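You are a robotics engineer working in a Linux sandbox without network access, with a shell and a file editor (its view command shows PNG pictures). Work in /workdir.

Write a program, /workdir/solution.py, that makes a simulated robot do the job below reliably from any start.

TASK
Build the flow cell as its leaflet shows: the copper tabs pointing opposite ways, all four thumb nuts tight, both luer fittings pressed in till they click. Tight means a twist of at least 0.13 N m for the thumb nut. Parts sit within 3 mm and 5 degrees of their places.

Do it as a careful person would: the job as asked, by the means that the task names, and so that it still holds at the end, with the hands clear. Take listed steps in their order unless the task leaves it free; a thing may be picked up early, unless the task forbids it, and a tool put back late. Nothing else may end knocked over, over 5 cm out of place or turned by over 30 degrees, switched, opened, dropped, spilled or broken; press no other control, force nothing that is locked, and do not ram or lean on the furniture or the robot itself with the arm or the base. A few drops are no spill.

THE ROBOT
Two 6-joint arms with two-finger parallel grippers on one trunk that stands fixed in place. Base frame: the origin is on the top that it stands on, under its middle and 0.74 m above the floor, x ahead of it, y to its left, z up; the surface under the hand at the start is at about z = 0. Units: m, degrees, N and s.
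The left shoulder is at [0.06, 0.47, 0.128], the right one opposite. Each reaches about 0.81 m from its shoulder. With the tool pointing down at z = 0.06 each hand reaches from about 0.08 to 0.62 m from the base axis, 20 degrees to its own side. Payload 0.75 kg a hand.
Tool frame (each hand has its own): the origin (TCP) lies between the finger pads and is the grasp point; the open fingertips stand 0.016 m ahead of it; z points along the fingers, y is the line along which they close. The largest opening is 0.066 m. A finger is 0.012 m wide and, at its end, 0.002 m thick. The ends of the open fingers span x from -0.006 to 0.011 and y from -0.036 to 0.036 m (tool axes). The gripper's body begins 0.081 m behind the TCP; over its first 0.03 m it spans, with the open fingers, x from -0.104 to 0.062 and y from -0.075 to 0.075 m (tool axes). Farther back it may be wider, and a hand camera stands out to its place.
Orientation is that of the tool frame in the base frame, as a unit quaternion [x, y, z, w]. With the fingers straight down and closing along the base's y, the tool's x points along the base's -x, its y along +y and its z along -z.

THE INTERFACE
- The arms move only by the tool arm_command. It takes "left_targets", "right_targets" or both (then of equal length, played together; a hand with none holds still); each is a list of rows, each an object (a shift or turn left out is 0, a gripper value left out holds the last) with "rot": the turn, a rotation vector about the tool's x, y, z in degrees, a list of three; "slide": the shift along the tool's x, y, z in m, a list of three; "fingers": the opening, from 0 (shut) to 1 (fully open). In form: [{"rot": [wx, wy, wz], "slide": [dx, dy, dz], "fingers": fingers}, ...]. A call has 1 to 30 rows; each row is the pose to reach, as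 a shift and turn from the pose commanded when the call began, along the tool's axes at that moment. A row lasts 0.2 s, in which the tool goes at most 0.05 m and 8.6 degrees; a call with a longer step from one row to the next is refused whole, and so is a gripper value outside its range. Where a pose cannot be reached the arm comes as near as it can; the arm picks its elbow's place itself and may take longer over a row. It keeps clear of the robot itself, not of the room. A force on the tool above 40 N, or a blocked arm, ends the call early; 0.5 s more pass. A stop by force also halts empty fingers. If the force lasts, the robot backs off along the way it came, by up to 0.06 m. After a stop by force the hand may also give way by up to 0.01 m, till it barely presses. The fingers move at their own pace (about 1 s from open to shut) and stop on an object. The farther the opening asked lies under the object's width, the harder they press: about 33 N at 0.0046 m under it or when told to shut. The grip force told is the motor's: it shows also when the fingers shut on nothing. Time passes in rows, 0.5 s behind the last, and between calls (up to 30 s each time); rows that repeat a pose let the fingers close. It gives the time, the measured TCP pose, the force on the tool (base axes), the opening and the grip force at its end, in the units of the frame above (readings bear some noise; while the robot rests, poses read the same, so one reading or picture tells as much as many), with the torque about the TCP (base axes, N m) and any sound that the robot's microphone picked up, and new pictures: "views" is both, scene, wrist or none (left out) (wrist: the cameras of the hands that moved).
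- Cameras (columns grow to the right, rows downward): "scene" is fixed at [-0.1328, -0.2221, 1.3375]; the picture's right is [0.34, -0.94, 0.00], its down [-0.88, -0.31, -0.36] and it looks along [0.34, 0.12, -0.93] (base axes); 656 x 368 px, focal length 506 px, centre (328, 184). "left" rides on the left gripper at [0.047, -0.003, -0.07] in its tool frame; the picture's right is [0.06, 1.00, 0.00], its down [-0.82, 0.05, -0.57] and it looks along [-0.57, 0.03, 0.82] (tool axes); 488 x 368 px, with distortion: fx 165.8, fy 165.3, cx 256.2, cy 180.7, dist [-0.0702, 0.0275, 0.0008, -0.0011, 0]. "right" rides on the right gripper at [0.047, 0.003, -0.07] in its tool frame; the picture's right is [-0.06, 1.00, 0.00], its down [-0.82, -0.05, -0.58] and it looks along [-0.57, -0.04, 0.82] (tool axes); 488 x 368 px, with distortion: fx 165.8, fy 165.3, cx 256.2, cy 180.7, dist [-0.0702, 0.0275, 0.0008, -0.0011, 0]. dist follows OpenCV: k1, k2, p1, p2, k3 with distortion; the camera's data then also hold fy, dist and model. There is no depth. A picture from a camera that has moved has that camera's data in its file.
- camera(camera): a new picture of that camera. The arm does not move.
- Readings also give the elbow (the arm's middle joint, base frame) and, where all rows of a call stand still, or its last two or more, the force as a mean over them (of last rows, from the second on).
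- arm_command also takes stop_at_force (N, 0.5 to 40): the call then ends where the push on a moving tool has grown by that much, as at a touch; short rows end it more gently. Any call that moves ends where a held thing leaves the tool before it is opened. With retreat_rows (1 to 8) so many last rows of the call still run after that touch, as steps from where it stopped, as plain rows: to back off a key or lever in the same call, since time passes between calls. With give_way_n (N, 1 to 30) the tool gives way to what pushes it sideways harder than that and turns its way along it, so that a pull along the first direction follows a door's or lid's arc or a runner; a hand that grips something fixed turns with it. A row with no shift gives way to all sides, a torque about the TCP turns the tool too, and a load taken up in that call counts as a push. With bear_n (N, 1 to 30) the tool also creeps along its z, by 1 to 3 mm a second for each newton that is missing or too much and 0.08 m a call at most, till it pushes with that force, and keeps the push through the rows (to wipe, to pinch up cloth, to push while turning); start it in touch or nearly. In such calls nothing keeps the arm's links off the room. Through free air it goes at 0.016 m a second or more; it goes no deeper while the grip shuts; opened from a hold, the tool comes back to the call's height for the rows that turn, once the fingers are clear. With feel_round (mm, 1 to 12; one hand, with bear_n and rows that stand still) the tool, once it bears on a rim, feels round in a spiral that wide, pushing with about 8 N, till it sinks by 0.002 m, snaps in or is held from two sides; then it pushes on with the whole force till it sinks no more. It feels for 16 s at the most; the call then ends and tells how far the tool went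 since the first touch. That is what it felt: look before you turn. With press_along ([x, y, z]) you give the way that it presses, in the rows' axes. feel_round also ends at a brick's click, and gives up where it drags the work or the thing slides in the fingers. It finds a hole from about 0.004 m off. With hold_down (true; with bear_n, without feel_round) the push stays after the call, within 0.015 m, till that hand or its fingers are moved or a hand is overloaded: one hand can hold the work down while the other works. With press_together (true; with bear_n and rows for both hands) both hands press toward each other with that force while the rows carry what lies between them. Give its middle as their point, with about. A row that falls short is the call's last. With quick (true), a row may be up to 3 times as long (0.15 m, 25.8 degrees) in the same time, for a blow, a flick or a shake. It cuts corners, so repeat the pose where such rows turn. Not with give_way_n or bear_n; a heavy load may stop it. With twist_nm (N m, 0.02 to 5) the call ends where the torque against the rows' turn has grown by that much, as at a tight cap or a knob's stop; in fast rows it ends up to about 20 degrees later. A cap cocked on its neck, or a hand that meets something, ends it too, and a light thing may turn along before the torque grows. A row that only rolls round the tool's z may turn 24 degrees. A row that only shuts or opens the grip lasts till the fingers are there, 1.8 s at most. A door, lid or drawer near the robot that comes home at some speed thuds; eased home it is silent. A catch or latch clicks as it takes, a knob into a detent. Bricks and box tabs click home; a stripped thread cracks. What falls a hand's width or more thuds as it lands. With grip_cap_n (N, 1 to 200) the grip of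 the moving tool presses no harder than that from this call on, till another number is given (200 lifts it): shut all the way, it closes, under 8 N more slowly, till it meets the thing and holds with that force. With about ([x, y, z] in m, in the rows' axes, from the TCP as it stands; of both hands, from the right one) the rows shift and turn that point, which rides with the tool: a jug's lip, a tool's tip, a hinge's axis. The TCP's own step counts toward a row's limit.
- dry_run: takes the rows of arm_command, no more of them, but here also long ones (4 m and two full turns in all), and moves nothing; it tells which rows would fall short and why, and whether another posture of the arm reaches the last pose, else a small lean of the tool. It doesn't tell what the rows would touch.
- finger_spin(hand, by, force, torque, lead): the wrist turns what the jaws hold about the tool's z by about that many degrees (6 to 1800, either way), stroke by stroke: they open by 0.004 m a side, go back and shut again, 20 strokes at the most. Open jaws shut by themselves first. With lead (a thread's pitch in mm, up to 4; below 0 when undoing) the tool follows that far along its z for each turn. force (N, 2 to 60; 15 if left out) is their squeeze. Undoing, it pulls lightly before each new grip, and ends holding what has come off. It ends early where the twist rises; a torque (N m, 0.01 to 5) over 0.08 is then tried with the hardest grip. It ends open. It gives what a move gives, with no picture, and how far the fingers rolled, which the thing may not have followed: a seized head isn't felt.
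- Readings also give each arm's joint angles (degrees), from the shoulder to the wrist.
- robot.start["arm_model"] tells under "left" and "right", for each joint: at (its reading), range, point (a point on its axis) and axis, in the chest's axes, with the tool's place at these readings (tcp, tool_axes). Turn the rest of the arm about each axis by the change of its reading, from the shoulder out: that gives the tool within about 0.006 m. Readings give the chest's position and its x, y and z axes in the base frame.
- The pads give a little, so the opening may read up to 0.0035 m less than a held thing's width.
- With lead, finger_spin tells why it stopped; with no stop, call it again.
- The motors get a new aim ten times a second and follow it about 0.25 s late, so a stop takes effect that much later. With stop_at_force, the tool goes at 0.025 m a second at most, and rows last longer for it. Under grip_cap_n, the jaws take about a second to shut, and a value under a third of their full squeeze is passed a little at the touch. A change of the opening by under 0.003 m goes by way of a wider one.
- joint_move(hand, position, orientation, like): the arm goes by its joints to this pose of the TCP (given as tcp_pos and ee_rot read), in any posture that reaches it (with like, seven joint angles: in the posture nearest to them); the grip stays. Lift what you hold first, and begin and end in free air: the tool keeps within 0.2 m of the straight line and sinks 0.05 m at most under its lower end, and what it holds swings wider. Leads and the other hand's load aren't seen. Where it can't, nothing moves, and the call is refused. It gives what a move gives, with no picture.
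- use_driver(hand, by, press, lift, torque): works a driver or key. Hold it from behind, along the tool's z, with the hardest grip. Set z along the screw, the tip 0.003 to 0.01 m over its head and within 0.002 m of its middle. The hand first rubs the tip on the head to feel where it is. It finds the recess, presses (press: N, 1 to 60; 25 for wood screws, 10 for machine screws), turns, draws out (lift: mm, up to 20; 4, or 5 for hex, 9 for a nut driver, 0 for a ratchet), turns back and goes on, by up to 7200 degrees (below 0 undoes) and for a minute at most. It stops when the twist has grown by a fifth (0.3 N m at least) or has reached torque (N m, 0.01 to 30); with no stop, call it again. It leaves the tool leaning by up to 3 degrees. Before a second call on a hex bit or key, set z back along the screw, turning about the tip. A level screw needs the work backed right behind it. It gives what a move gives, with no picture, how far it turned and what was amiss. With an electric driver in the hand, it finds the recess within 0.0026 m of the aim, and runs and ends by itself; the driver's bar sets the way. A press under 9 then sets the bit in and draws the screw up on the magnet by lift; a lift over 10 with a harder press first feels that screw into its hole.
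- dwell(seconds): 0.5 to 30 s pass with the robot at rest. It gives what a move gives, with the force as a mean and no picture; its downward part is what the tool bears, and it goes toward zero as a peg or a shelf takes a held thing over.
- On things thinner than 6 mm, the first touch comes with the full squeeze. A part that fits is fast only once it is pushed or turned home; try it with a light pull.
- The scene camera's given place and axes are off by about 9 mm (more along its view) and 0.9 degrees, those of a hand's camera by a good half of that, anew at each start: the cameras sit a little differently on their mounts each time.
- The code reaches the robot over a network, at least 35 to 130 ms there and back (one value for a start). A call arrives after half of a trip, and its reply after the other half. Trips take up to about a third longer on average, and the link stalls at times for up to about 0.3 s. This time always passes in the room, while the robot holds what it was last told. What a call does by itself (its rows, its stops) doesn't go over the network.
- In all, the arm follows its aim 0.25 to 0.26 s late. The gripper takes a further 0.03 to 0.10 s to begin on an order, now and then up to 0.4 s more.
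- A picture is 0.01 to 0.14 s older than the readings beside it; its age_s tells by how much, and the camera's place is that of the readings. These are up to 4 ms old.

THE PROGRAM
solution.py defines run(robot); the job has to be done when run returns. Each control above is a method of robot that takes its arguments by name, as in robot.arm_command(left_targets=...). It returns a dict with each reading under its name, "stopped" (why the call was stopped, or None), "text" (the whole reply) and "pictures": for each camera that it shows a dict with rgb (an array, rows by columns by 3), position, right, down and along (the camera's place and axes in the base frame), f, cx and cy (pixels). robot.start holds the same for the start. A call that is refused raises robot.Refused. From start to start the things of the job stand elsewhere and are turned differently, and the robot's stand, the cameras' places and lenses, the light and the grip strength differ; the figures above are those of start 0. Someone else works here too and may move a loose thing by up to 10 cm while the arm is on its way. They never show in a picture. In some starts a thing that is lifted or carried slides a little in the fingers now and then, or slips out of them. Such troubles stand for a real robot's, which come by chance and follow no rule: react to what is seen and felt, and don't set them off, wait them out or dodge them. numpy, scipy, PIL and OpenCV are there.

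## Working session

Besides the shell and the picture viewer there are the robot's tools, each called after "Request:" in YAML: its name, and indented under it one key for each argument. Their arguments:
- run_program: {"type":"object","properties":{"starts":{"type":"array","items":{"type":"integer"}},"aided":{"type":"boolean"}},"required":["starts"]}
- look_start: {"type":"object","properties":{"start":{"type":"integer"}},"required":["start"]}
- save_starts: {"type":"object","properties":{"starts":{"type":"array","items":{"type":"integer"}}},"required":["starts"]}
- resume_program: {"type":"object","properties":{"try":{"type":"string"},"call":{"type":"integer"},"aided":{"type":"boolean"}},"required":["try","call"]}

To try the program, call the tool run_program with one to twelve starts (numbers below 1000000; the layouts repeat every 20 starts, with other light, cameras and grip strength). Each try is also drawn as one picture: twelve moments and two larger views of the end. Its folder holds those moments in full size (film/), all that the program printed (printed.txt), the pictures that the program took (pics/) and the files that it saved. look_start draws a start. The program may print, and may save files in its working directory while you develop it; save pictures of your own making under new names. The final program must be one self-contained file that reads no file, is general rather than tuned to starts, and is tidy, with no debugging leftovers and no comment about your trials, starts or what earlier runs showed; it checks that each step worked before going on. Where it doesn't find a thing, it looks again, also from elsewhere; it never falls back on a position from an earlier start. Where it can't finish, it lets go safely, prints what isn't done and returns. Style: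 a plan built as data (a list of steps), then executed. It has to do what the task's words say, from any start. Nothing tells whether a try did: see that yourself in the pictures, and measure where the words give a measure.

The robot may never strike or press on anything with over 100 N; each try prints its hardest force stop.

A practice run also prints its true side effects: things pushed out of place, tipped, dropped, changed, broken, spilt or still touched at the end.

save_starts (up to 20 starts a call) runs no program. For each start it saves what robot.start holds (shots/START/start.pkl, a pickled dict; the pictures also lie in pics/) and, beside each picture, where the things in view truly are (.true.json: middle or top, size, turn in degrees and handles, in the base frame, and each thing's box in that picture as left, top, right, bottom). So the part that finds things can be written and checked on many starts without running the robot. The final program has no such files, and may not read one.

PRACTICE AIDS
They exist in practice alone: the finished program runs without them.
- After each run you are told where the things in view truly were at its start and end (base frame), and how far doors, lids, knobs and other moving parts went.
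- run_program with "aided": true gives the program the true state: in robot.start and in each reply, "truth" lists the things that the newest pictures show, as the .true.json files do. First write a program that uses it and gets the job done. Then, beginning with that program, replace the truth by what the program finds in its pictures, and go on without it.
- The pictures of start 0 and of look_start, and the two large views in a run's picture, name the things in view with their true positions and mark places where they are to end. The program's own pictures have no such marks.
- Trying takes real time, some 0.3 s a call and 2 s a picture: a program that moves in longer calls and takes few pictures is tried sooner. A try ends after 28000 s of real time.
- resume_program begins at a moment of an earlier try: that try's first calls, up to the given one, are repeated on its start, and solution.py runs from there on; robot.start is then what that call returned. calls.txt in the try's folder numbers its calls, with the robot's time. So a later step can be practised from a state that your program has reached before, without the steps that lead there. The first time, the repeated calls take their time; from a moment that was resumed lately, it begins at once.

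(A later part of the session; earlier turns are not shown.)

```bash
cd /workdir; ls; wc -l src/*; cat src/a_head.py src/b_shapes.py
```

```text
dev
pics
runs
shots
solution.py
src
start0
tmp
  111 src/a_head.py
  345 src/b_shapes.py
  300 src/c_view.py
  425 src/d_arm.py
  726 src/f_skills.py
   56 src/g_plan.py
 1963 total
"""Builds the flow cell of the leaflet with two soft arms, guided by their hand cameras.

Lengths are in metres and poses are 4 x 4 matrices in the base frame. The frame of a
part lies in the middle of its underside, with x along its long side.
"""
from dataclasses import dataclass, field
from functools import cached_property
from itertools import islice

import cv2
import numpy as np
from scipy.signal import detrend
from scipy.spatial.transform import Rotation

MM = 0.001


class Trouble(Exception):
    """A step did not work out as it should."""


class Dropped(Trouble):
    """The part has left the fingers."""


class Missing(Trouble):
    """The part that the step before has fitted is not there."""


# ---------------------------------------------------------------- geometry

def frame(position=(0, 0, 0), rotation=None):
    pose = np.eye(4)
    pose[:3, 3] = position
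    if rotation is not None:
        pose[:3, :3] = rotation
    return pose


def twist(step):
    """The pose given by a shift and a rotation vector."""
    return frame(step[:3], cv2.Rodrigues(np.array(step[3:], float))[0])


def untwist(pose):
    return np.r_[pose[:3, 3], Rotation.from_matrix(pose[:3, :3]).as_rotvec()]


def level(position, yaw=0.0):
    """An upright pose, turned by yaw degrees."""
    return twist([*position, 0, 0, np.radians(yaw)])


def pointing_down(position, yaw=0.0, tilt=0.0):
    """A tool pose; with tilt, the fingers point forward and the camera comes lower."""
    return level(position, yaw) @ twist([0, 0, 0, 0, np.radians(180 - tilt), 0])


def inverse(pose):
    return frame(-pose[:3, :3].T @ pose[:3, 3], pose[:3, :3].T)


def apply(pose, points):
    return np.asarray(points) @ pose[:3, :3].T + pose[:3, 3]


def raised(pose, height):
    return frame((0, 0, height)) @ pose


def at_height(pose, z):
    return raised(pose, z - pose[2, 3])


def heading(pose):
    """The yaw of a part or of the tool in degrees, read off its y axis."""
    return np.degrees(np.arctan2(-pose[0, 1], pose[1, 1]))


def lean(pose):
    """The angle between a pose's z axis and the vertical, in degrees."""
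    return np.degrees(np.arccos(np.clip(pose[2, 2], -1, 1)))


def tilt_of(tool):
    """How far the fingers point forward from straight down, in degrees."""
    x, _, z = (level((0, 0, 0), -heading(tool)) @ tool)[:3, 2]
    return np.degrees(np.arctan2(x, -z))


def wrap(angle, period=360):
    return (angle + period / 2) % period - period / 2


def apart(a, b):
    """The distance between two poses along the table."""
    return np.hypot(*(a[:2, 3] - b[:2, 3]))


def between(a, b, share):
    return a @ twist(untwist(inverse(a) @ b) * share)


def unit(vectors):
    return vectors / (np.linalg.norm(vectors, axis=-1, keepdims=True) + 1e-12)


def ramp(value, low, high):
    """Zero at low, one at high."""
    return np.clip((value - low) / (high - low), 0, 1)


# ---------------------------------------------------------------- the parts' shapes

PLATE = np.array([45, 29]) * MM
WINDOW = np.array([22, 14]) * MM
FELT = np.array([21.1, 13.2]) * MM
SLAB = np.array([62, 46]) * MM
SLAB_TOP, FLOOR_TOP, ROD_TOP = 12 * MM, 24 * MM, 82 * MM
RODS = np.array([(36, 21), (-36, -21), (36, -21), (-36, 21)]) * MM
PORTS = np.array([(13, 0), (-13, 0)]) * MM
REST_HEIGHT = 15 * MM
NUT_RADIUS = 10.2 * MM
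LUER_RADIUS, LUER_STEM, LUER_SHOULDER = 6.2 * MM, 8 * MM, 23 * MM
HEIGHT = {"copper": 2 * MM, "graphite": 5 * MM, "gasket": 1.8 * MM, "frame": 8 * MM,
          "membrane": 1.5 * MM, "end plate": 10 * MM, "felt": 7 * MM, "nut": 16 * MM,
          "luer": 30 * MM, "lying luer": 2 * LUER_RADIUS, "leaning nut": 21 * MM,
          "lying nut": 2 * NUT_RADIUS, "upturned nut": 16 * MM}
PLATES = ("copper", "graphite", "gasket", "frame", "membrane", "end plate")
FLAT = (*PLATES, "felt")
STANDING_NUTS = ("nut", "upturned nut")
ROUND = (*STANDING_NUTS, "luer")
TWO_ENDED = ("copper", "leaning nut", "lying nut")
HUES = {"luer": -24, "gasket": 9, "copper": 38, "nut": 72, "membrane": 73}
DARKNESS = {"graphite": -0.4, "felt": -0.4, "cell": -0.75}
SHINY = ("copper", "nut")

# Nuts and luers as cylinders (radius, bottom, top), and the angles at which they rest when toppled.
PROFILES = {"nut": np.array([(6.2, 0, 5), (10.2, 5, 16)]) * MM,
            "luer": np.array([(2, 0.6, 8), (6.2, 8, 22.6), (2.1, 22.6, 30)]) * MM}
TOPPLED = {"lying luer": 90, "leaning nut": 50, "lying nut": 90, "upturned nut": 180}


def name_of(kind):
    """What a part is, however it lies."""
    return kind.split()[-1] if kind in TOPPLED else kind


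def width_of(kind):
    """How wide a part is between the fingers."""
    return 2 * {"nut": NUT_RADIUS, "luer": LUER_RADIUS, "felt": FELT[1]}.get(name_of(kind), PLATE[1])


def symmetry_of(kind):
    """By how many degrees a part has to be turned to look the same again."""
    return 1 if kind in ROUND else 360 if kind in TWO_ENDED else 180


def tipped(kind, angle=None):
    """The pose of a nut or luer that rests with its widest part over the origin, tipped toward minus x."""
    profile, angle = PROFILES[name_of(kind)], TOPPLED[kind] if angle is None else angle
    pose = twist([0, 0, 0, 0, -np.radians(angle), 0]) @ frame((0, 0, -profile[1, 1:].mean()))
    corners = [(-radius, 0, z) for radius, *ends in profile for z in ends]
    return raised(pose, -apply(pose, corners)[:, 2].min())


def segment(a, b, count, weight=1.0):
    """Edge samples along a line: rows of point, tangent, weight and polarity.

    The polarity is 1 where the picture must be darker on the left-hand side, else 0.
    """
    a, b = np.array(a, float), np.array(b, float)
    share = (np.arange(count)[:, None] + 0.5) / count
    return np.c_[a + share * (b - a), np.tile((*unit(b - a), weight, 0), (count, 1))]


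def circle(middle, z, radius, count, weight=1.0):
    angle = np.arange(count) * 2 * np.pi / count
    c, s = np.cos(angle), np.sin(angle)
    return np.c_[middle[0] + radius * c, middle[1] + radius * s, np.full(count, z),
                 -s, c, 0 * c, np.full(count, weight), 0 * c]


def weighted(edges, factor):
    return edges * (1, 1, 1, 1, 1, 1, factor, 1)


def placed(pose, edges):
    return np.c_[apply(pose, edges[:, :3]), edges[:, 3:6] @ pose[:3, :3].T, edges[:, 6:]]


def dark_inside(edges):
    return np.c_[edges[:, :7], np.ones(len(edges))]


def rectangle(half, z, weight=1.0, x=0.0):
    corners = np.array([(1, -1), (1, 1), (-1, 1), (-1, -1), (1, -1)]) * half + (x, 0)
    sides = []
    for a, b in zip(corners, corners[1:]):
        trim = 2.5 * MM * unit(b - a)
        count = int(np.linalg.norm(b - a) / (3 * MM))
        sides.append(segment((*(a + trim), z), (*(b - trim), z), count, weight))
    return np.vstack(sides)


def block(half, bottom, top, eye, aloft=False):
    """The edges of a block that show from the eye; a wall seen edge-on blurs its rim.

    The foot of a wall is lost in its shadow, unless the block is aloft.
    """
    rim = rectangle(half, top)
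    sight = eye - rim[:, :3]
    facing = sight[:, 0] * rim[:, 4] - sight[:, 1] * rim[:, 3]
    wall = (top - bottom) * facing / (sight ** 2).sum(1)
    if aloft:
        rim[wall > 0, 2] = bottom
        return rim
    rim[(wall > 0.003) & (wall < 0.018), 6] = 0.15
    return np.vstack([rim, rectangle(half, bottom, 0.2)[wall >= 0.018]])


def barrel(middle, radius, bottom, top, eye, count, weight=1.0):
    """The two outlines of an upright cylinder's wall."""
    sight = eye[:2] - middle
    near = min(radius / (np.linalg.norm(sight) + 1e-9), 1.0)
    toward = unit(sight)
    across = np.array([-toward[1], toward[0]]) * np.sqrt(1 - near ** 2)
    feet = [middle + radius * (near * toward + side * across) for side in (1, -1)]
    weight *= np.linalg.norm(sight) > max(1.5 * radius, 0.2 * abs(eye[2] - top))
    return np.vstack([segment((*foot, bottom), (*foot, top), count, weight) for foot in feet])


def near_arc(radius, z, eye, count, weight=1.0):
    """The part of a cylinder's rim that lies toward the eye."""
    rim = circle((0, 0), z, radius, count, weight)
    sight = unit(eye - rim[:, :3])
    return rim[(sight[:, :2] * rim[:, :2]).sum(1) > 0.15 * radius]


def top_face(kind):
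    """The edges on the upper side of a part."""
    z = HEIGHT[kind]
    if kind == "nut":
        return np.vstack([circle((0, 0), z, NUT_RADIUS, 36), circle((0, 0), z, 2.6 * MM, 14)])
    if kind == "luer":
        return circle((0, 0), LUER_SHOULDER, LUER_RADIUS, 24)
    if kind in TOPPLED:
        return toppled_edges(kind, np.array([0, 0, 1.0]))
    if kind == "felt":
        return rectangle(FELT, z)
    return np.vstack([rectangle(PLATE, z), markings(kind)])


def markings(kind):
    """The holes, the window and the tab of a plate."""
    z = HEIGHT[kind]
    edges = [circle(rod, z, 3 * MM, 12) for rod in RODS]
    if kind in ("gasket", "frame"):
        edges.append(rectangle(WINDOW, z))
    elif kind != "membrane":
        edges += [circle(port, z, 1.9 * MM, 8) for port in PORTS]
    return np.vstack(edges + [tab_edges()] * (kind == "copper"))


def tab_edges():
    tab = rectangle(np.array([10, 8]) * MM, HEIGHT["copper"], x=55 * MM)
    return np.vstack([tab[tab[:, 0] > 46 * MM], circle((57.5 * MM, 0), HEIGHT["copper"], 2 * MM, 8)])


def inset(kind, points):
    """How far points lie inside a part's outline as seen from above; below zero outside."""
    def box(half, x=0.0):
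        return (half - np.abs(points - (x, 0))).min(-1)

    if kind in (*ROUND, "leaning nut"):
        return width_of(kind) / 2 - np.linalg.norm(points, axis=-1)
    if kind == "felt":
        return box(FELT)
    if kind in TOPPLED:
        return np.max([box(((top - bottom) / 2, radius), tipped(kind)[0, 3] - (top + bottom) / 2)
                       for radius, bottom, top in PROFILES[name_of(kind)]], 0)
    if kind == "cell":
        return np.minimum(box(SLAB), -box(PLATE + 2 * MM))
    if kind == "copper":
        return np.maximum(box(PLATE), box(np.array([20, 8]) * MM, 45 * MM))
    return np.minimum(box(PLATE), -box(WINDOW)) if kind in ("gasket", "frame") else box(PLATE)


def hidden(points, eye, pose, half):
    """Which points a box hides from the eye."""
    local = inverse(pose)
    start = apply(local, points)
    way = apply(local, eye) - start
    way[np.abs(way) < 1e-9] = 1e-9
    ends = np.stack([(-half - start) / way, (half - start) / way])
    enter, leave = ends.min(0).max(1), ends.max(0).min(1)
    return (enter < leave) & (leave > 0) & (enter < 1)


def solid(half, bottom, top, middle=(0, 0)):
    """A box as its pose and half sizes."""
    return frame((*middle, (bottom + top) / 2)), np.r_[half, (top - bottom) / 2]


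def unhidden(edges, eye, boxes):
    for pose, half in boxes:
        edges = edges[~hidden(edges[:, :3], eye, pose, half)]
    return edges


def luer_edges(eye, aloft):
    middle, top, thin = np.zeros(2), HEIGHT["luer"], np.full(2, 2.4 * MM)
    stem = np.vstack([near_arc(1.8 * MM, 0, eye, 14), barrel(middle, 1.8 * MM, 0, LUER_STEM, eye, 6)])
    stem = unhidden(stem, eye, [solid(np.full(2, LUER_RADIUS), LUER_STEM - 0.5 * MM, top)])
    foot = near_arc(LUER_RADIUS, LUER_STEM, eye, 24)
    rim = unhidden(top_face("luer"), eye, [solid(thin, LUER_SHOULDER, top)])
    return np.vstack([weighted(stem, 1 if aloft else 0.3), foot, rim,
                      barrel(middle, LUER_RADIUS, LUER_STEM, LUER_SHOULDER, eye, 8),
                      barrel(middle, 2.1 * MM, LUER_SHOULDER + 1 * MM, top - 1 * MM, eye, 3, 0.7),
                      circle(middle, top, 2.1 * MM, 10, 0.5)])


def toppled_edges(kind, eye):
    """The edges of a toppled nut that show from the eye; of a luer, only its outline."""
    pose, profile, middle = tipped(kind), PROFILES[name_of(kind)], np.zeros(2)
    eye, is_nut = apply(inverse(pose), eye), name_of(kind) == "nut"
    edges = [circle(middle, z, 2.6 * MM, 14) for z in (0, HEIGHT["nut"]) if is_nut]
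    for radius, bottom, top in profile:
        edges.append(barrel(middle, radius, bottom, top, eye, int((top - bottom) / (1.4 * MM))))
        edges += [circle(middle, z, radius, int(radius / (0.25 * MM)), 0.6) for z in (bottom, top)]
    edges = np.vstack(edges)
    steps = np.arange(0 if is_nut else -25, 25, 0.5)[:, None] * MM
    rays = edges[:, None, :3] + unit(eye - edges[:, :3])[:, None] * steps
    out, z = np.linalg.norm(rays[..., :2], axis=2), rays[..., 2]
    for radius, bottom, top in profile - np.array([0.3, -0.2, 0.2]) * MM:
        edges[((out < radius) & (z > bottom) & (z < top)).any(1), 6] = 0
    return placed(pose, edges[edges[:, 6] > 0])


@dataclass(eq=False)
class Part:
    kind: str
    pose: np.ndarray
    score: float = 1.0

    def faces(self):
        """Flat outlines by which to search for the part."""
        return [top_face(self.kind)]

    def edges(self, eye, aloft=False):
        """The edges that show from an eye point, both in the part's frame."""
        top = HEIGHT[self.kind]
        if self.kind == "nut":
            return np.vstack([top_face("nut"), near_arc(NUT_RADIUS, 4 * MM, eye, 36, 0.2),
                              barrel(np.zeros(2), NUT_RADIUS, 5 * MM, top, eye, 4, 0.5)])
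        if self.kind == "luer":
            return luer_edges(eye, aloft)
        if self.kind in TOPPLED:
            return toppled_edges(self.kind, eye)
        if self.kind == "felt":
            return block(FELT, 0, top, eye, aloft)
        edges = block(PLATE, 0, top, eye, aloft)
        if self.kind == "copper":
            edges = edges[(edges[:, 0] < 44 * MM) | (np.abs(edges[:, 1]) > 9 * MM)]
        return np.vstack([edges, markings(self.kind)])

    def outline(self, eye):
        """The edges that show while the part is in the fingers."""
        return self.edges(eye, aloft=True)

    def boxes(self):
        """Boxes that hold the part, in its frame."""
        lengths = {**dict.fromkeys(PLATES, PLATE[0]), "felt": FELT[0], "lying luer": 15 * MM}
        half, top = width_of(self.kind) / 2, HEIGHT[self.kind]
        boxes = [solid(np.add((lengths.get(self.kind, half), half), 1 * MM), 0, top)]
        if self.kind == "copper":
            boxes.append(solid(np.array([11, 9]) * MM, 0, top, (55 * MM, 0)))
        return boxes


@dataclass(eq=False)
class Cell(Part):
    """The base with all that has been fitted on it; their poses are in the base's frame."""
    fitted: list = field(default_factory=list)

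    def plates(self):
        return [part for part in self.fitted if part.kind in PLATES]

    def top(self):
        return FLOOR_TOP + sum(HEIGHT[plate.kind] for plate in self.plates())

    def faces(self):
        return [rectangle(SLAB, SLAB_TOP), rectangle(PLATE, self.top())]

    def rods(self):
        return [solid(np.full(2, 3 * MM), self.top(), ROD_TOP, rod) for rod in RODS]

    def boxes(self):
        return [solid(SLAB, 0, SLAB_TOP), solid(PLATE, SLAB_TOP, self.top()), *self.rods(),
                *self.fittings()]

    def fittings(self):
        """Boxes round what stands out of the stack: tabs, nuts and luers."""
        return [(part.pose @ pose, half) for part in self.fitted
                for pose, half in part.boxes()[part.kind in FLAT:]]

    def edges(self, eye):
        """The plates have play on the rods, so their edges count for less than the base's."""
        top, plates = self.top(), self.plates()
        slab = unhidden(dark_inside(block(SLAB, 0, SLAB_TOP, eye)), eye,
                        [solid(PLATE + 1.5 * MM, SLAB_TOP, top)])
        face = block(PLATE, SLAB_TOP, top, eye)
        if plates:
            face = weighted(np.vstack([face, placed(plates[-1].pose, markings(plates[-1].kind))]), 0.35)
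        edges = [unhidden(np.vstack([slab, face]), eye, self.rods() + self.fittings())]
        edges += [placed(part.pose, weighted(top_face("nut"), 0.5))
                  for part in self.fitted if part.kind == "nut"]
        if top < ROD_TOP - 20 * MM:
            edges += [barrel(rod, 2.5 * MM, top + 3 * MM, ROD_TOP - 5 * MM, eye,
                             int((ROD_TOP - top) / (6 * MM)), 0.7) for rod in RODS]
        return np.vstack(edges)


FINGERTIP = 16 * MM
FULL_OPENING = 66 * MM


def finger_edges(opening):
    """The fingers' outlines in the tool frame, each with the finger on its left-hand side."""
    lines = [((-2.71, 0.34, 12.3), (-18.72, 4.79, -31.7), 30), ((7.7, 0, 16), (-0.3, 0, 16), 6),
             ((12.9, 11.53, -6.7), (9.22, 2.96, 12.3), 20)]
    edges = []
    for side in (1, -1):
        for a, b, count in lines:
            ends = (np.array([a, b]) * MM + (0, opening / 2, 0)) * (1, side, 1)
            edges.append(segment(*ends[::side], count))
    return dark_inside(np.vstack(edges))


def finger_outlines(opening):
    outline = np.array([(-30, 7, -58), (-18.7, 4.3, -31.7), (-2.2, -0.7, 16.5), (9.2, -0.7, 17),
                        (14, 12, -6.7), (26, 26, -25), (33, 70, -40), (0, 90, -65)]) * MM
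    return [(outline + (0, opening / 2, 0)) * (1, side, 1) for side in (1, -1)]


def hand_points():
    """Points on the hand's body and round its camera, in the tool frame."""
    body = np.meshgrid(np.linspace(-104, 62, 9), np.linspace(-75, 75, 9), (-81, -140))
    camera = np.meshgrid((27, 47, 67), (-20, 0, 20), (-55,))
    return np.vstack([np.reshape(grid, (3, -1)).T for grid in (body, camera)]) * MM


def gap(points, pose, half):
    """How far the nearest of some points is from a box."""
    return np.linalg.norm(np.maximum(np.abs(apply(inverse(pose), points)) - half, 0), axis=1).min()
```

```bash
cd /workdir; cat src/c_view.py
```

```text
# ---------------------------------------------------------------- pictures

FAINT, PLAIN = 0.25, 0.5


@dataclass
class Fit:
    """Where a shape lies before a camera, the share of it in sight, and the share borne out."""
    pose: np.ndarray
    information: np.ndarray
    shown: float
    support: float


class View:
    """One picture with its lens, and what stands in the way in it."""

    def __init__(self, picture):
        self.rgb = np.asarray(picture["rgb"])[..., :3]
        self.image = cv2.GaussianBlur(self.rgb.astype(np.float32), (0, 0), 0.6)
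        axes = np.column_stack([picture["right"], picture["down"], picture["along"]])
        self.pose = frame(picture["position"], Rotation.from_matrix(axes).as_matrix())
        self.focal = np.array([picture["f"], picture.get("fy", picture["f"])])
        self.centre = np.array([picture["cx"], picture["cy"]])
        self.lens = np.array(picture.get("dist", np.zeros(5)), float)
        self.clear = np.zeros(self.rgb.shape[:2], np.float32)
        self.clear[3:-3, 3:-3] = 1
        self.covers = []

    def pixels(self, points):
        """Projects points that are given in the camera's frame."""
        depth = np.maximum(points[..., 2], 0.1 * np.abs(points[..., :2]).max(-1) + 1e-4)
        x, y = points[..., 0] / depth, points[..., 1] / depth
        k1, k2, p1, p2, k3 = self.lens
        r = x * x + y * y
        gain = 1 + r * (k1 + r * (k2 + r * k3))
        bent = [x * gain + 2 * p1 * x * y + p2 * (r + 2 * x * x),
                y * gain + 2 * p2 * x * y + p1 * (r + 2 * y * y)]
        return np.stack(bent, -1) * self.focal + self.centre

    @staticmethod
    def lookup(image, pixels, how=cv2.INTER_LINEAR):
        pixels = np.clip(pixels, -100, 2000).astype(np.float32)
        return cv2.remap(image, pixels[..., 0], pixels[..., 1], how)

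    def block_out(self, outline):
        """Marks a polygon, given in the camera's frame, as hiding what is behind it."""
        rim = np.vstack([np.linspace(a, b, 6) for a, b in zip(outline, np.roll(outline, -1, 0))])
        cv2.fillPoly(self.clear, [np.clip(self.pixels(rim), -3000, 3000).astype(np.int32)], 0)

    def cover(self, pose, boxes, margin=0.0):
        """Marks boxes, given in the frame of a pose, as hiding what is in and behind them."""
        self.covers += [(inverse(self.pose) @ pose @ middle, half + margin) for middle, half in boxes]

    def shows(self, points):
        """Which of the points, in the camera's frame, are in plain sight."""
        flat = points.reshape(-1, 3)
        seen = self.lookup(self.clear, self.pixels(points)).ravel() > 0.99
        for pose, half in self.covers:
            seen &= ~hidden(flat, np.zeros(3), pose, half)
        return seen.reshape(points.shape[:-1])

    def trace(self, pose, edges, reach):
        """Looks across each edge sample for the picture's edge: its place, normal and clarity."""
        pixels = self.pixels(apply(pose, edges[:, :3]))
        along = unit(self.pixels(apply(pose, edges[:, :3] + 1e-4 * edges[:, 3:6])) - pixels)
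        normal = np.c_[along[:, 1], -along[:, 0]]
        steps = np.arange(-reach - 1, reach + 1.01, 0.5)
        profile = self.lookup(self.image, pixels[:, None] + steps[:, None] * normal[:, None],
                              cv2.INTER_CUBIC)
        change = profile[:, 2:] - profile[:, :-2]
        grey = change.mean(2)
        slope = np.sqrt(grey ** 2 + 4 * change.var(2)) * (grey * edges[:, 7:] <= 0)
        peak = (slope[:, 1:-1] >= slope[:, :-2]) & (slope[:, 1:-1] > slope[:, 2:])
        merit = peak * np.sqrt(slope[:, 1:-1]) * np.exp(-0.5 * (steps[2:-2] / reach) ** 2)
        rows, best = np.arange(len(edges)), merit.argmax(1) + 1
        before, at, after = (slope[rows, best + i] for i in (-1, 0, 1))
        shift = np.clip(0.25 * (before - after) / np.minimum(before - 2 * at + after, -1e-6), -1, 1)
        contrast = at / (profile[rows, best + 1].mean(1) + 40)
        clarity = np.clip((contrast - 0.015) / 0.035, 0, 1) * peak.any(1)
        return pixels + (steps[best + 1] + shift)[:, None] * normal, normal, clarity

    def fit(self, pose, shape, spread, reaches=(5, 4, 3, 2, 1.5), start=None):
        """Lays a shape's edges on the picture's, near a pose known with the covariance spread."""
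        first, prior = pose, np.linalg.inv(spread)
        pose = pose if start is None else start
        nudges = [twist(step) for step in np.eye(6) * 1e-5]
        for reach in reaches:
            edges = shape(inverse(pose)[:3, 3])
            whole = edges[:, 6].sum()
            edges = edges[self.shows(apply(pose, edges[None, :, :3]))[0] & (edges[:, 6] > 0)]
            if len(edges) < 8:
                return Fit(first, np.zeros((6, 6)), 0.0, 0.0)
            found, normal, clarity = self.trace(pose, edges, reach)
            for width in (0.6, 0.35, 0.35):
                poses = [pose] + [pose @ nudge for nudge in nudges]
                pixels = self.pixels(np.stack([apply(each, edges[:, :3]) for each in poses]))
                misses = ((pixels - found) * normal).sum(2)
                miss, slope = misses[0], (misses[1:] - misses[0]).T / 1e-5
                weight = edges[:, 6] * clarity / (1 + (miss / (width * reach)) ** 2) ** 2
                weight /= 0.2 + 0.004 * weight.sum()
                information = slope.T @ (slope * weight[:, None])
                pull = slope.T @ (weight * miss) + prior @ untwist(inverse(first) @ pose)
                pose = pose @ twist(-np.linalg.solve(information + prior, pull))
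        support = np.average(clarity * (np.abs(miss) < 0.9), weights=edges[:, 6])
        return Fit(pose, information, edges[:, 6].sum() / whole, support)

    def grope(self, pose, shape, spread, samples=1500, count=4):
        """Like fit, for a first pose that may be far off: tries the best of many poses round it."""
        steps = 1.3 * np.random.default_rng(0).multivariate_normal(np.zeros(6), spread, samples)
        poses = np.array([pose @ twist(step) for step in steps])
        edges = shape(inverse(pose)[:3, 3])
        edges = edges[edges[:, 6] > 0.3]
        points = edges[:, :3] @ poses[:, :3, :3].transpose(0, 2, 1) + poses[:, None, :3, 3]
        pixels = self.pixels(points)
        along = self.pixels(points + 1e-4 * edges[:, 3:6] @ poses[:, :3, :3].transpose(0, 2, 1))
        x, y = np.moveaxis(unit(along - pixels), -1, 0)
        field = self.lookup(cv2.GaussianBlur(edge_directions(self.image), (0, 0), 1.2), pixels)
        seen = self.lookup(self.clear, pixels)
        agreement = (field[..., 0] * (y * y - x * x) - field[..., 1] * 2 * x * y) * seen
        scores = agreement.sum(1) / (seen.sum(1) + 0.2 * len(edges))
        starts = [pose, *poses[np.argsort(-scores)[:count]]]

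        def merit(fit):
            step = untwist(inverse(pose) @ fit.pose)
            return fit.support * np.sqrt(fit.shown) - 0.008 * step @ np.linalg.solve(spread, step)

        return max((self.fit(pose, shape, spread, start=start) for start in starts), key=merit)

    def tab_is_opposite(self, pose):
        """Whether a copper plate's tab shows at the other end than its pose has it."""
        here, there = (self.fit(end, lambda eye: tab_edges(), spread_of(0.3, 0.3), (2, 1.5))
                       for end in (pose, pose @ level((0, 0, 0), 180)))
        return (there.support - 0.5) * there.shown > (here.support - 0.5) * here.shown

    def shows_bore(self, pose):
        """Whether a luer's upper end has a dark bore, as its barb has and its stem has not."""
        line = np.linspace(-1, 1, 7) * MM
        spots = np.stack(np.meshgrid(line, line, HEIGHT["luer"]), -1).reshape(1, -1, 3)
        middle, rim = (self.lookup(self.image[..., 0], self.pixels(apply(pose, points)))
                       for points in (spots, spots + circle((0, 0), 0, 1.5 * MM, 8)[:, None, :3]))
        log("   bore", (middle / np.sort(rim, 0)[1]).min())  #dev
        return (middle / np.sort(rim, 0)[1]).min() < 0.95

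    def way_up(self, pose):
        """Which kind a standing nut is: the top of an upturned one is ringed by its boss."""
        rays = circle((0, 0), 0, MM, 24)[:, None, :3] * np.linspace(4.2, 8.4, 9)[:, None]
        pixels = self.pixels(apply(pose, rays + (0, 0, HEIGHT["nut"])))
        light = np.log(self.lookup(self.image, pixels, cv2.INTER_CUBIC).mean(2) + 20)
        log("   ring", self.tag[0], round(np.percentile(np.ptp(detrend(light), axis=1), 70), 3), round(np.linalg.norm(pose[:3, 3]), 3))  #dev
        return "upturned nut" if np.percentile(np.ptp(detrend(light), axis=1), 70) > 0.115 else "nut"

    def silhouette(self, pose, edges, shifts):
        """How well edges part a dark shape from a lighter ground, for each shift of the camera."""
        points = apply(pose, edges[:, :3]) - shifts[:, None]
        pixels = self.pixels(points)
        along = unit(self.pixels(points + 1e-4 * edges[:, 3:6] @ pose[:3, :3].T) - pixels)
        aside = 2.5 * np.stack([-along[..., 1], along[..., 0]], -1)
        light = cv2.GaussianBlur(np.log(self.image.max(2) + 30), (0, 0), 1.2)
        contrast = self.lookup(light, pixels + aside) - self.lookup(light, pixels - aside)
        return np.clip(contrast, -1, 1).mean(1)

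    @cached_property
    def tones(self):
        """Lightness, redness and yellowness as logarithms, against the picture's plain grey."""
        logs = np.log(self.image + 4)
        light = logs.mean(2)
        plain = (np.ptp(logs, axis=2) < 0.25) & (self.clear > 0)
        logs -= np.median(logs[plain & (light >= np.percentile(light[plain], 35))], 0)
        return np.dstack([logs.mean(2), logs[..., 0] - logs[..., 1], logs[..., 1] - logs[..., 2]])

    def paint(self, kind):
        """How well each pixel has the colour of a kind of part, from zero to one."""
        light, red, yellow = np.moveaxis(self.tones, -1, 0)
        strength = np.hypot(red, yellow)
        if kind not in HUES:
            dark = DARKNESS.get(kind)
            shade = ramp(light, dark + 0.25, dark) if dark else ramp(light, -0.4, -0.1)
            return (shade * ramp(strength, 0.19, 0.1)).astype(np.float32)
        off = np.abs(wrap(np.degrees(np.arctan2(yellow, red)) - HUES[kind]))
        paint = ramp(off, 22, 11) * ramp(strength, 0.1, 0.3)
        glare = ramp(self.image[..., 0] / self.image[..., 0].max(), 0.93, 0.97) * ramp(light, 0.1, 0.2)
        return np.maximum(paint, 0.8 * glare * (kind in SHINY)).astype(np.float32)

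    def from_above(self, ground, z, size, grain):
        """Where a grid on the plane z of a frame lies in the picture, and where it is clear."""
        x, y = np.meshgrid(*(np.arange(-half, half + 1) * grain for half in size))
        points = apply(inverse(self.pose) @ ground, np.dstack([x, y, np.full_like(x, z)]))
        return self.pixels(points), cv2.erode(self.shows(points).astype(np.float32), np.ones((3, 3)))

    def match(self, part, ground, span, grain, count):
        """The poses round ground at which a part's outline and colour match best: (score, pose)."""
        faces = part.faces()
        radius = max(np.hypot(*face[:, :2].T).max() for face in faces)
        margin = int((radius + 0.009) / grain) + 1
        size = np.round(np.broadcast_to(span, 2) / grain).astype(int)
        grids = [self.from_above(ground, face[0, 2], size + margin, grain) for face in faces]
        fields = [edge_directions(self.lookup(self.image, pixels)) * clear[..., None] for pixels, clear in grids]
        paint = (self.lookup(self.paint(name_of(part.kind)), grids[0][0]) - 0.5) * grids[0][1]
        window = np.dstack(np.meshgrid(*[np.arange(-margin, margin + 1) * grain] * 2))
        symmetry = symmetry_of(part.kind)
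        yaws = np.linspace(0, symmetry, int(np.radians(symmetry) * radius / (2.4 * grain)) + 1, endpoint=False)
        whole, scores = sum(len(face) for face in faces), []
        for yaw in yaws:
            turn, total, seen = level((0, 0, 0), yaw), 0, 0
            for face, directions, (_, clear) in zip(faces, fields, grids):
                column, row = (np.round(apply(turn, face[:, :3])[:, :2] / grain).astype(int) + margin).T
                x, y = apply(turn, face[:, 3:6])[:, :2].T
                stencil = np.zeros((*window.shape[:2], 3))
                np.add.at(stencil, (row, column), np.c_[y * y - x * x, -2 * x * y, x * x + y * y])
                total = total + correlate(directions, stencil[..., :2])
                seen = seen + correlate(clear, stencil[..., 2])
            colour = correlate(paint, colour_stencil(part.kind, window @ turn[:2, :2]))
            scores.append((total / np.maximum(0.75 * seen + 0.25 * whole, 0.5 * whole) + colour) / 2)
        best, turns, found = np.max(scores, 0), np.argmax(scores, 0), []
        for _ in range(count):
            row, column = np.unravel_index(best.argmax(), best.shape)
            place = (np.array([column, row]) - size) * grain
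            found.append((best[row, column], ground @ level((*place, 0), yaws[turns[row, column]])))
            cv2.circle(best, (int(column), int(row)), int(max(0.6 * radius, 0.02) / grain), -1, -1)
        return found

    def clutter(self, kind, pose):
        """How unlike bare ground the surroundings of a part are: near one in the leaflet's drawings."""
        pixels, clear = self.from_above(pose, 0.016, (48, 36), 1.7 * MM)
        depth = inset(kind, np.dstack(np.mgrid[-36:37, -48:49][::-1]) * 1.7 * MM)
        ring = (depth < -9 * MM) & (depth > -30 * MM) & (clear > 0)
        if not ring.any():
            return 1.0
        edges = np.linalg.norm(edge_directions(self.lookup(self.image, pixels)), axis=2)
        return ramp(np.median(edges[ring]), 0.03, 0.2)

    def recognise(self, kind, middle, span, grain):
        """The parts of a kind round a place, best first.

        Flat ones must outmatch all other kinds; small ones are easily mistaken, so they must match better.
        """
        found = []
        for rival in FLAT if kind in FLAT else [kind]:
            ground, small = level((*middle, REST_HEIGHT * (rival in FLAT))), rival not in PLATES
            for score, pose in self.match(Part(rival, ground), ground, span, grain * (1 - 0.45 * small), 6):
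                found.append(Part(rival, pose, score - (small and 0.15 + 0.3 * self.clutter(rival, pose))))
        kept = []
        for part in sorted(found, key=lambda part: -part.score):
            if kind in ROUND or all(apart(part.pose, other.pose) > 0.045 for other in kept):
                kept.append(part)
        return [part for part in kept if part.kind == kind and part.score > FAINT]

    def blob(self, part):
        """The pixel in the middle of a nut's or luer's colour."""
        point = apply(inverse(self.pose) @ part.pose, (0, 0, 10 * MM))
        middle, radius = self.pixels(point), self.focal[0] * 19 * MM / point[2]
        paint, grid = self.paint(name_of(part.kind)) * self.clear, np.indices(self.clear.shape)[::-1].T
        for _ in range(4):
            middle = np.average(grid, (0, 1), paint.T * (np.linalg.norm(grid - middle, axis=2) < radius) + 1e-9)
        return middle

    def stances(self, part):
        """A nut or luer in each way that it may rest, scored by how well that fits the picture."""
        name, middle, found = name_of(part.kind), self.blob(part), []
        for kind in (name, *(kind for kind in TOPPLED if name_of(kind) == name)):
            for yaw in range(0, symmetry_of(kind), 12):
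                shape, pose = Part(kind, part.pose).edges, inverse(self.pose) @ level(part.pose[:3, 3], yaw)
                for _ in range(2):
                    outline = self.pixels(apply(pose, shape(inverse(pose)[:3, 3])[:, :3]))
                    moments = cv2.moments(cv2.convexHull(outline.astype(np.float32)))
                    miss = middle - np.array([moments["m10"], moments["m01"]]) / (moments["m00"] + 1e-9)
                    pose = frame((*(miss / self.focal * pose[2, 3]), 0)) @ pose
                fit = self.fit(pose, shape, spread_of(2, (0.3, 0.3, 4)), (3, 2, 1.5))
                found.append(Part(kind, self.pose @ fit.pose, fit.support))
        return found


def colour_stencil(kind, points):
    """Weights that ask for a part's colour inside its outline, and for none round it."""
    depth = inset(kind, points)
    inside, outside = 1.0 * (depth > 1.2 * MM), 1.0 * ((depth < -3 * MM) & (depth > -9 * MM))
    middle = 1 + 3 * (np.abs(points) < WINDOW).all(-1) * (kind in PLATES)
    return inside * middle / (inside * middle).sum() - outside * middle / (outside * middle).sum()


def correlate(image, stencil):
    return cv2.matchTemplate(image.astype(np.float32), stencil.astype(np.float32), cv2.TM_CCORR)


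def edge_directions(image):
    """For each pixel the doubled angle of the edge there, as a vector of length up to one."""
    grey = image.mean(2, keepdims=True)
    image = (grey + 2 * (image - grey)) / (cv2.blur(grey, (3, 3))[..., None] + 40)
    gx, gy = cv2.Sobel(image, -1, 1, 0) / 8, cv2.Sobel(image, -1, 0, 1) / 8
    xx, yy, xy = (gx * gx).mean(2), (gy * gy).mean(2), (gx * gy).mean(2)
    return cv2.GaussianBlur(np.dstack([xx - yy, 2 * xy]) / (xx + yy + 0.0008)[..., None], (0, 0), 0.7)


def spread_of(shifts, turns):
    """A covariance of poses from standard deviations in mm and degrees."""
    shifts, turns = np.broadcast_to(shifts, 3), np.broadcast_to(turns, 3)
    return np.diag(np.r_[shifts * MM, np.radians(turns)] ** 2)
```

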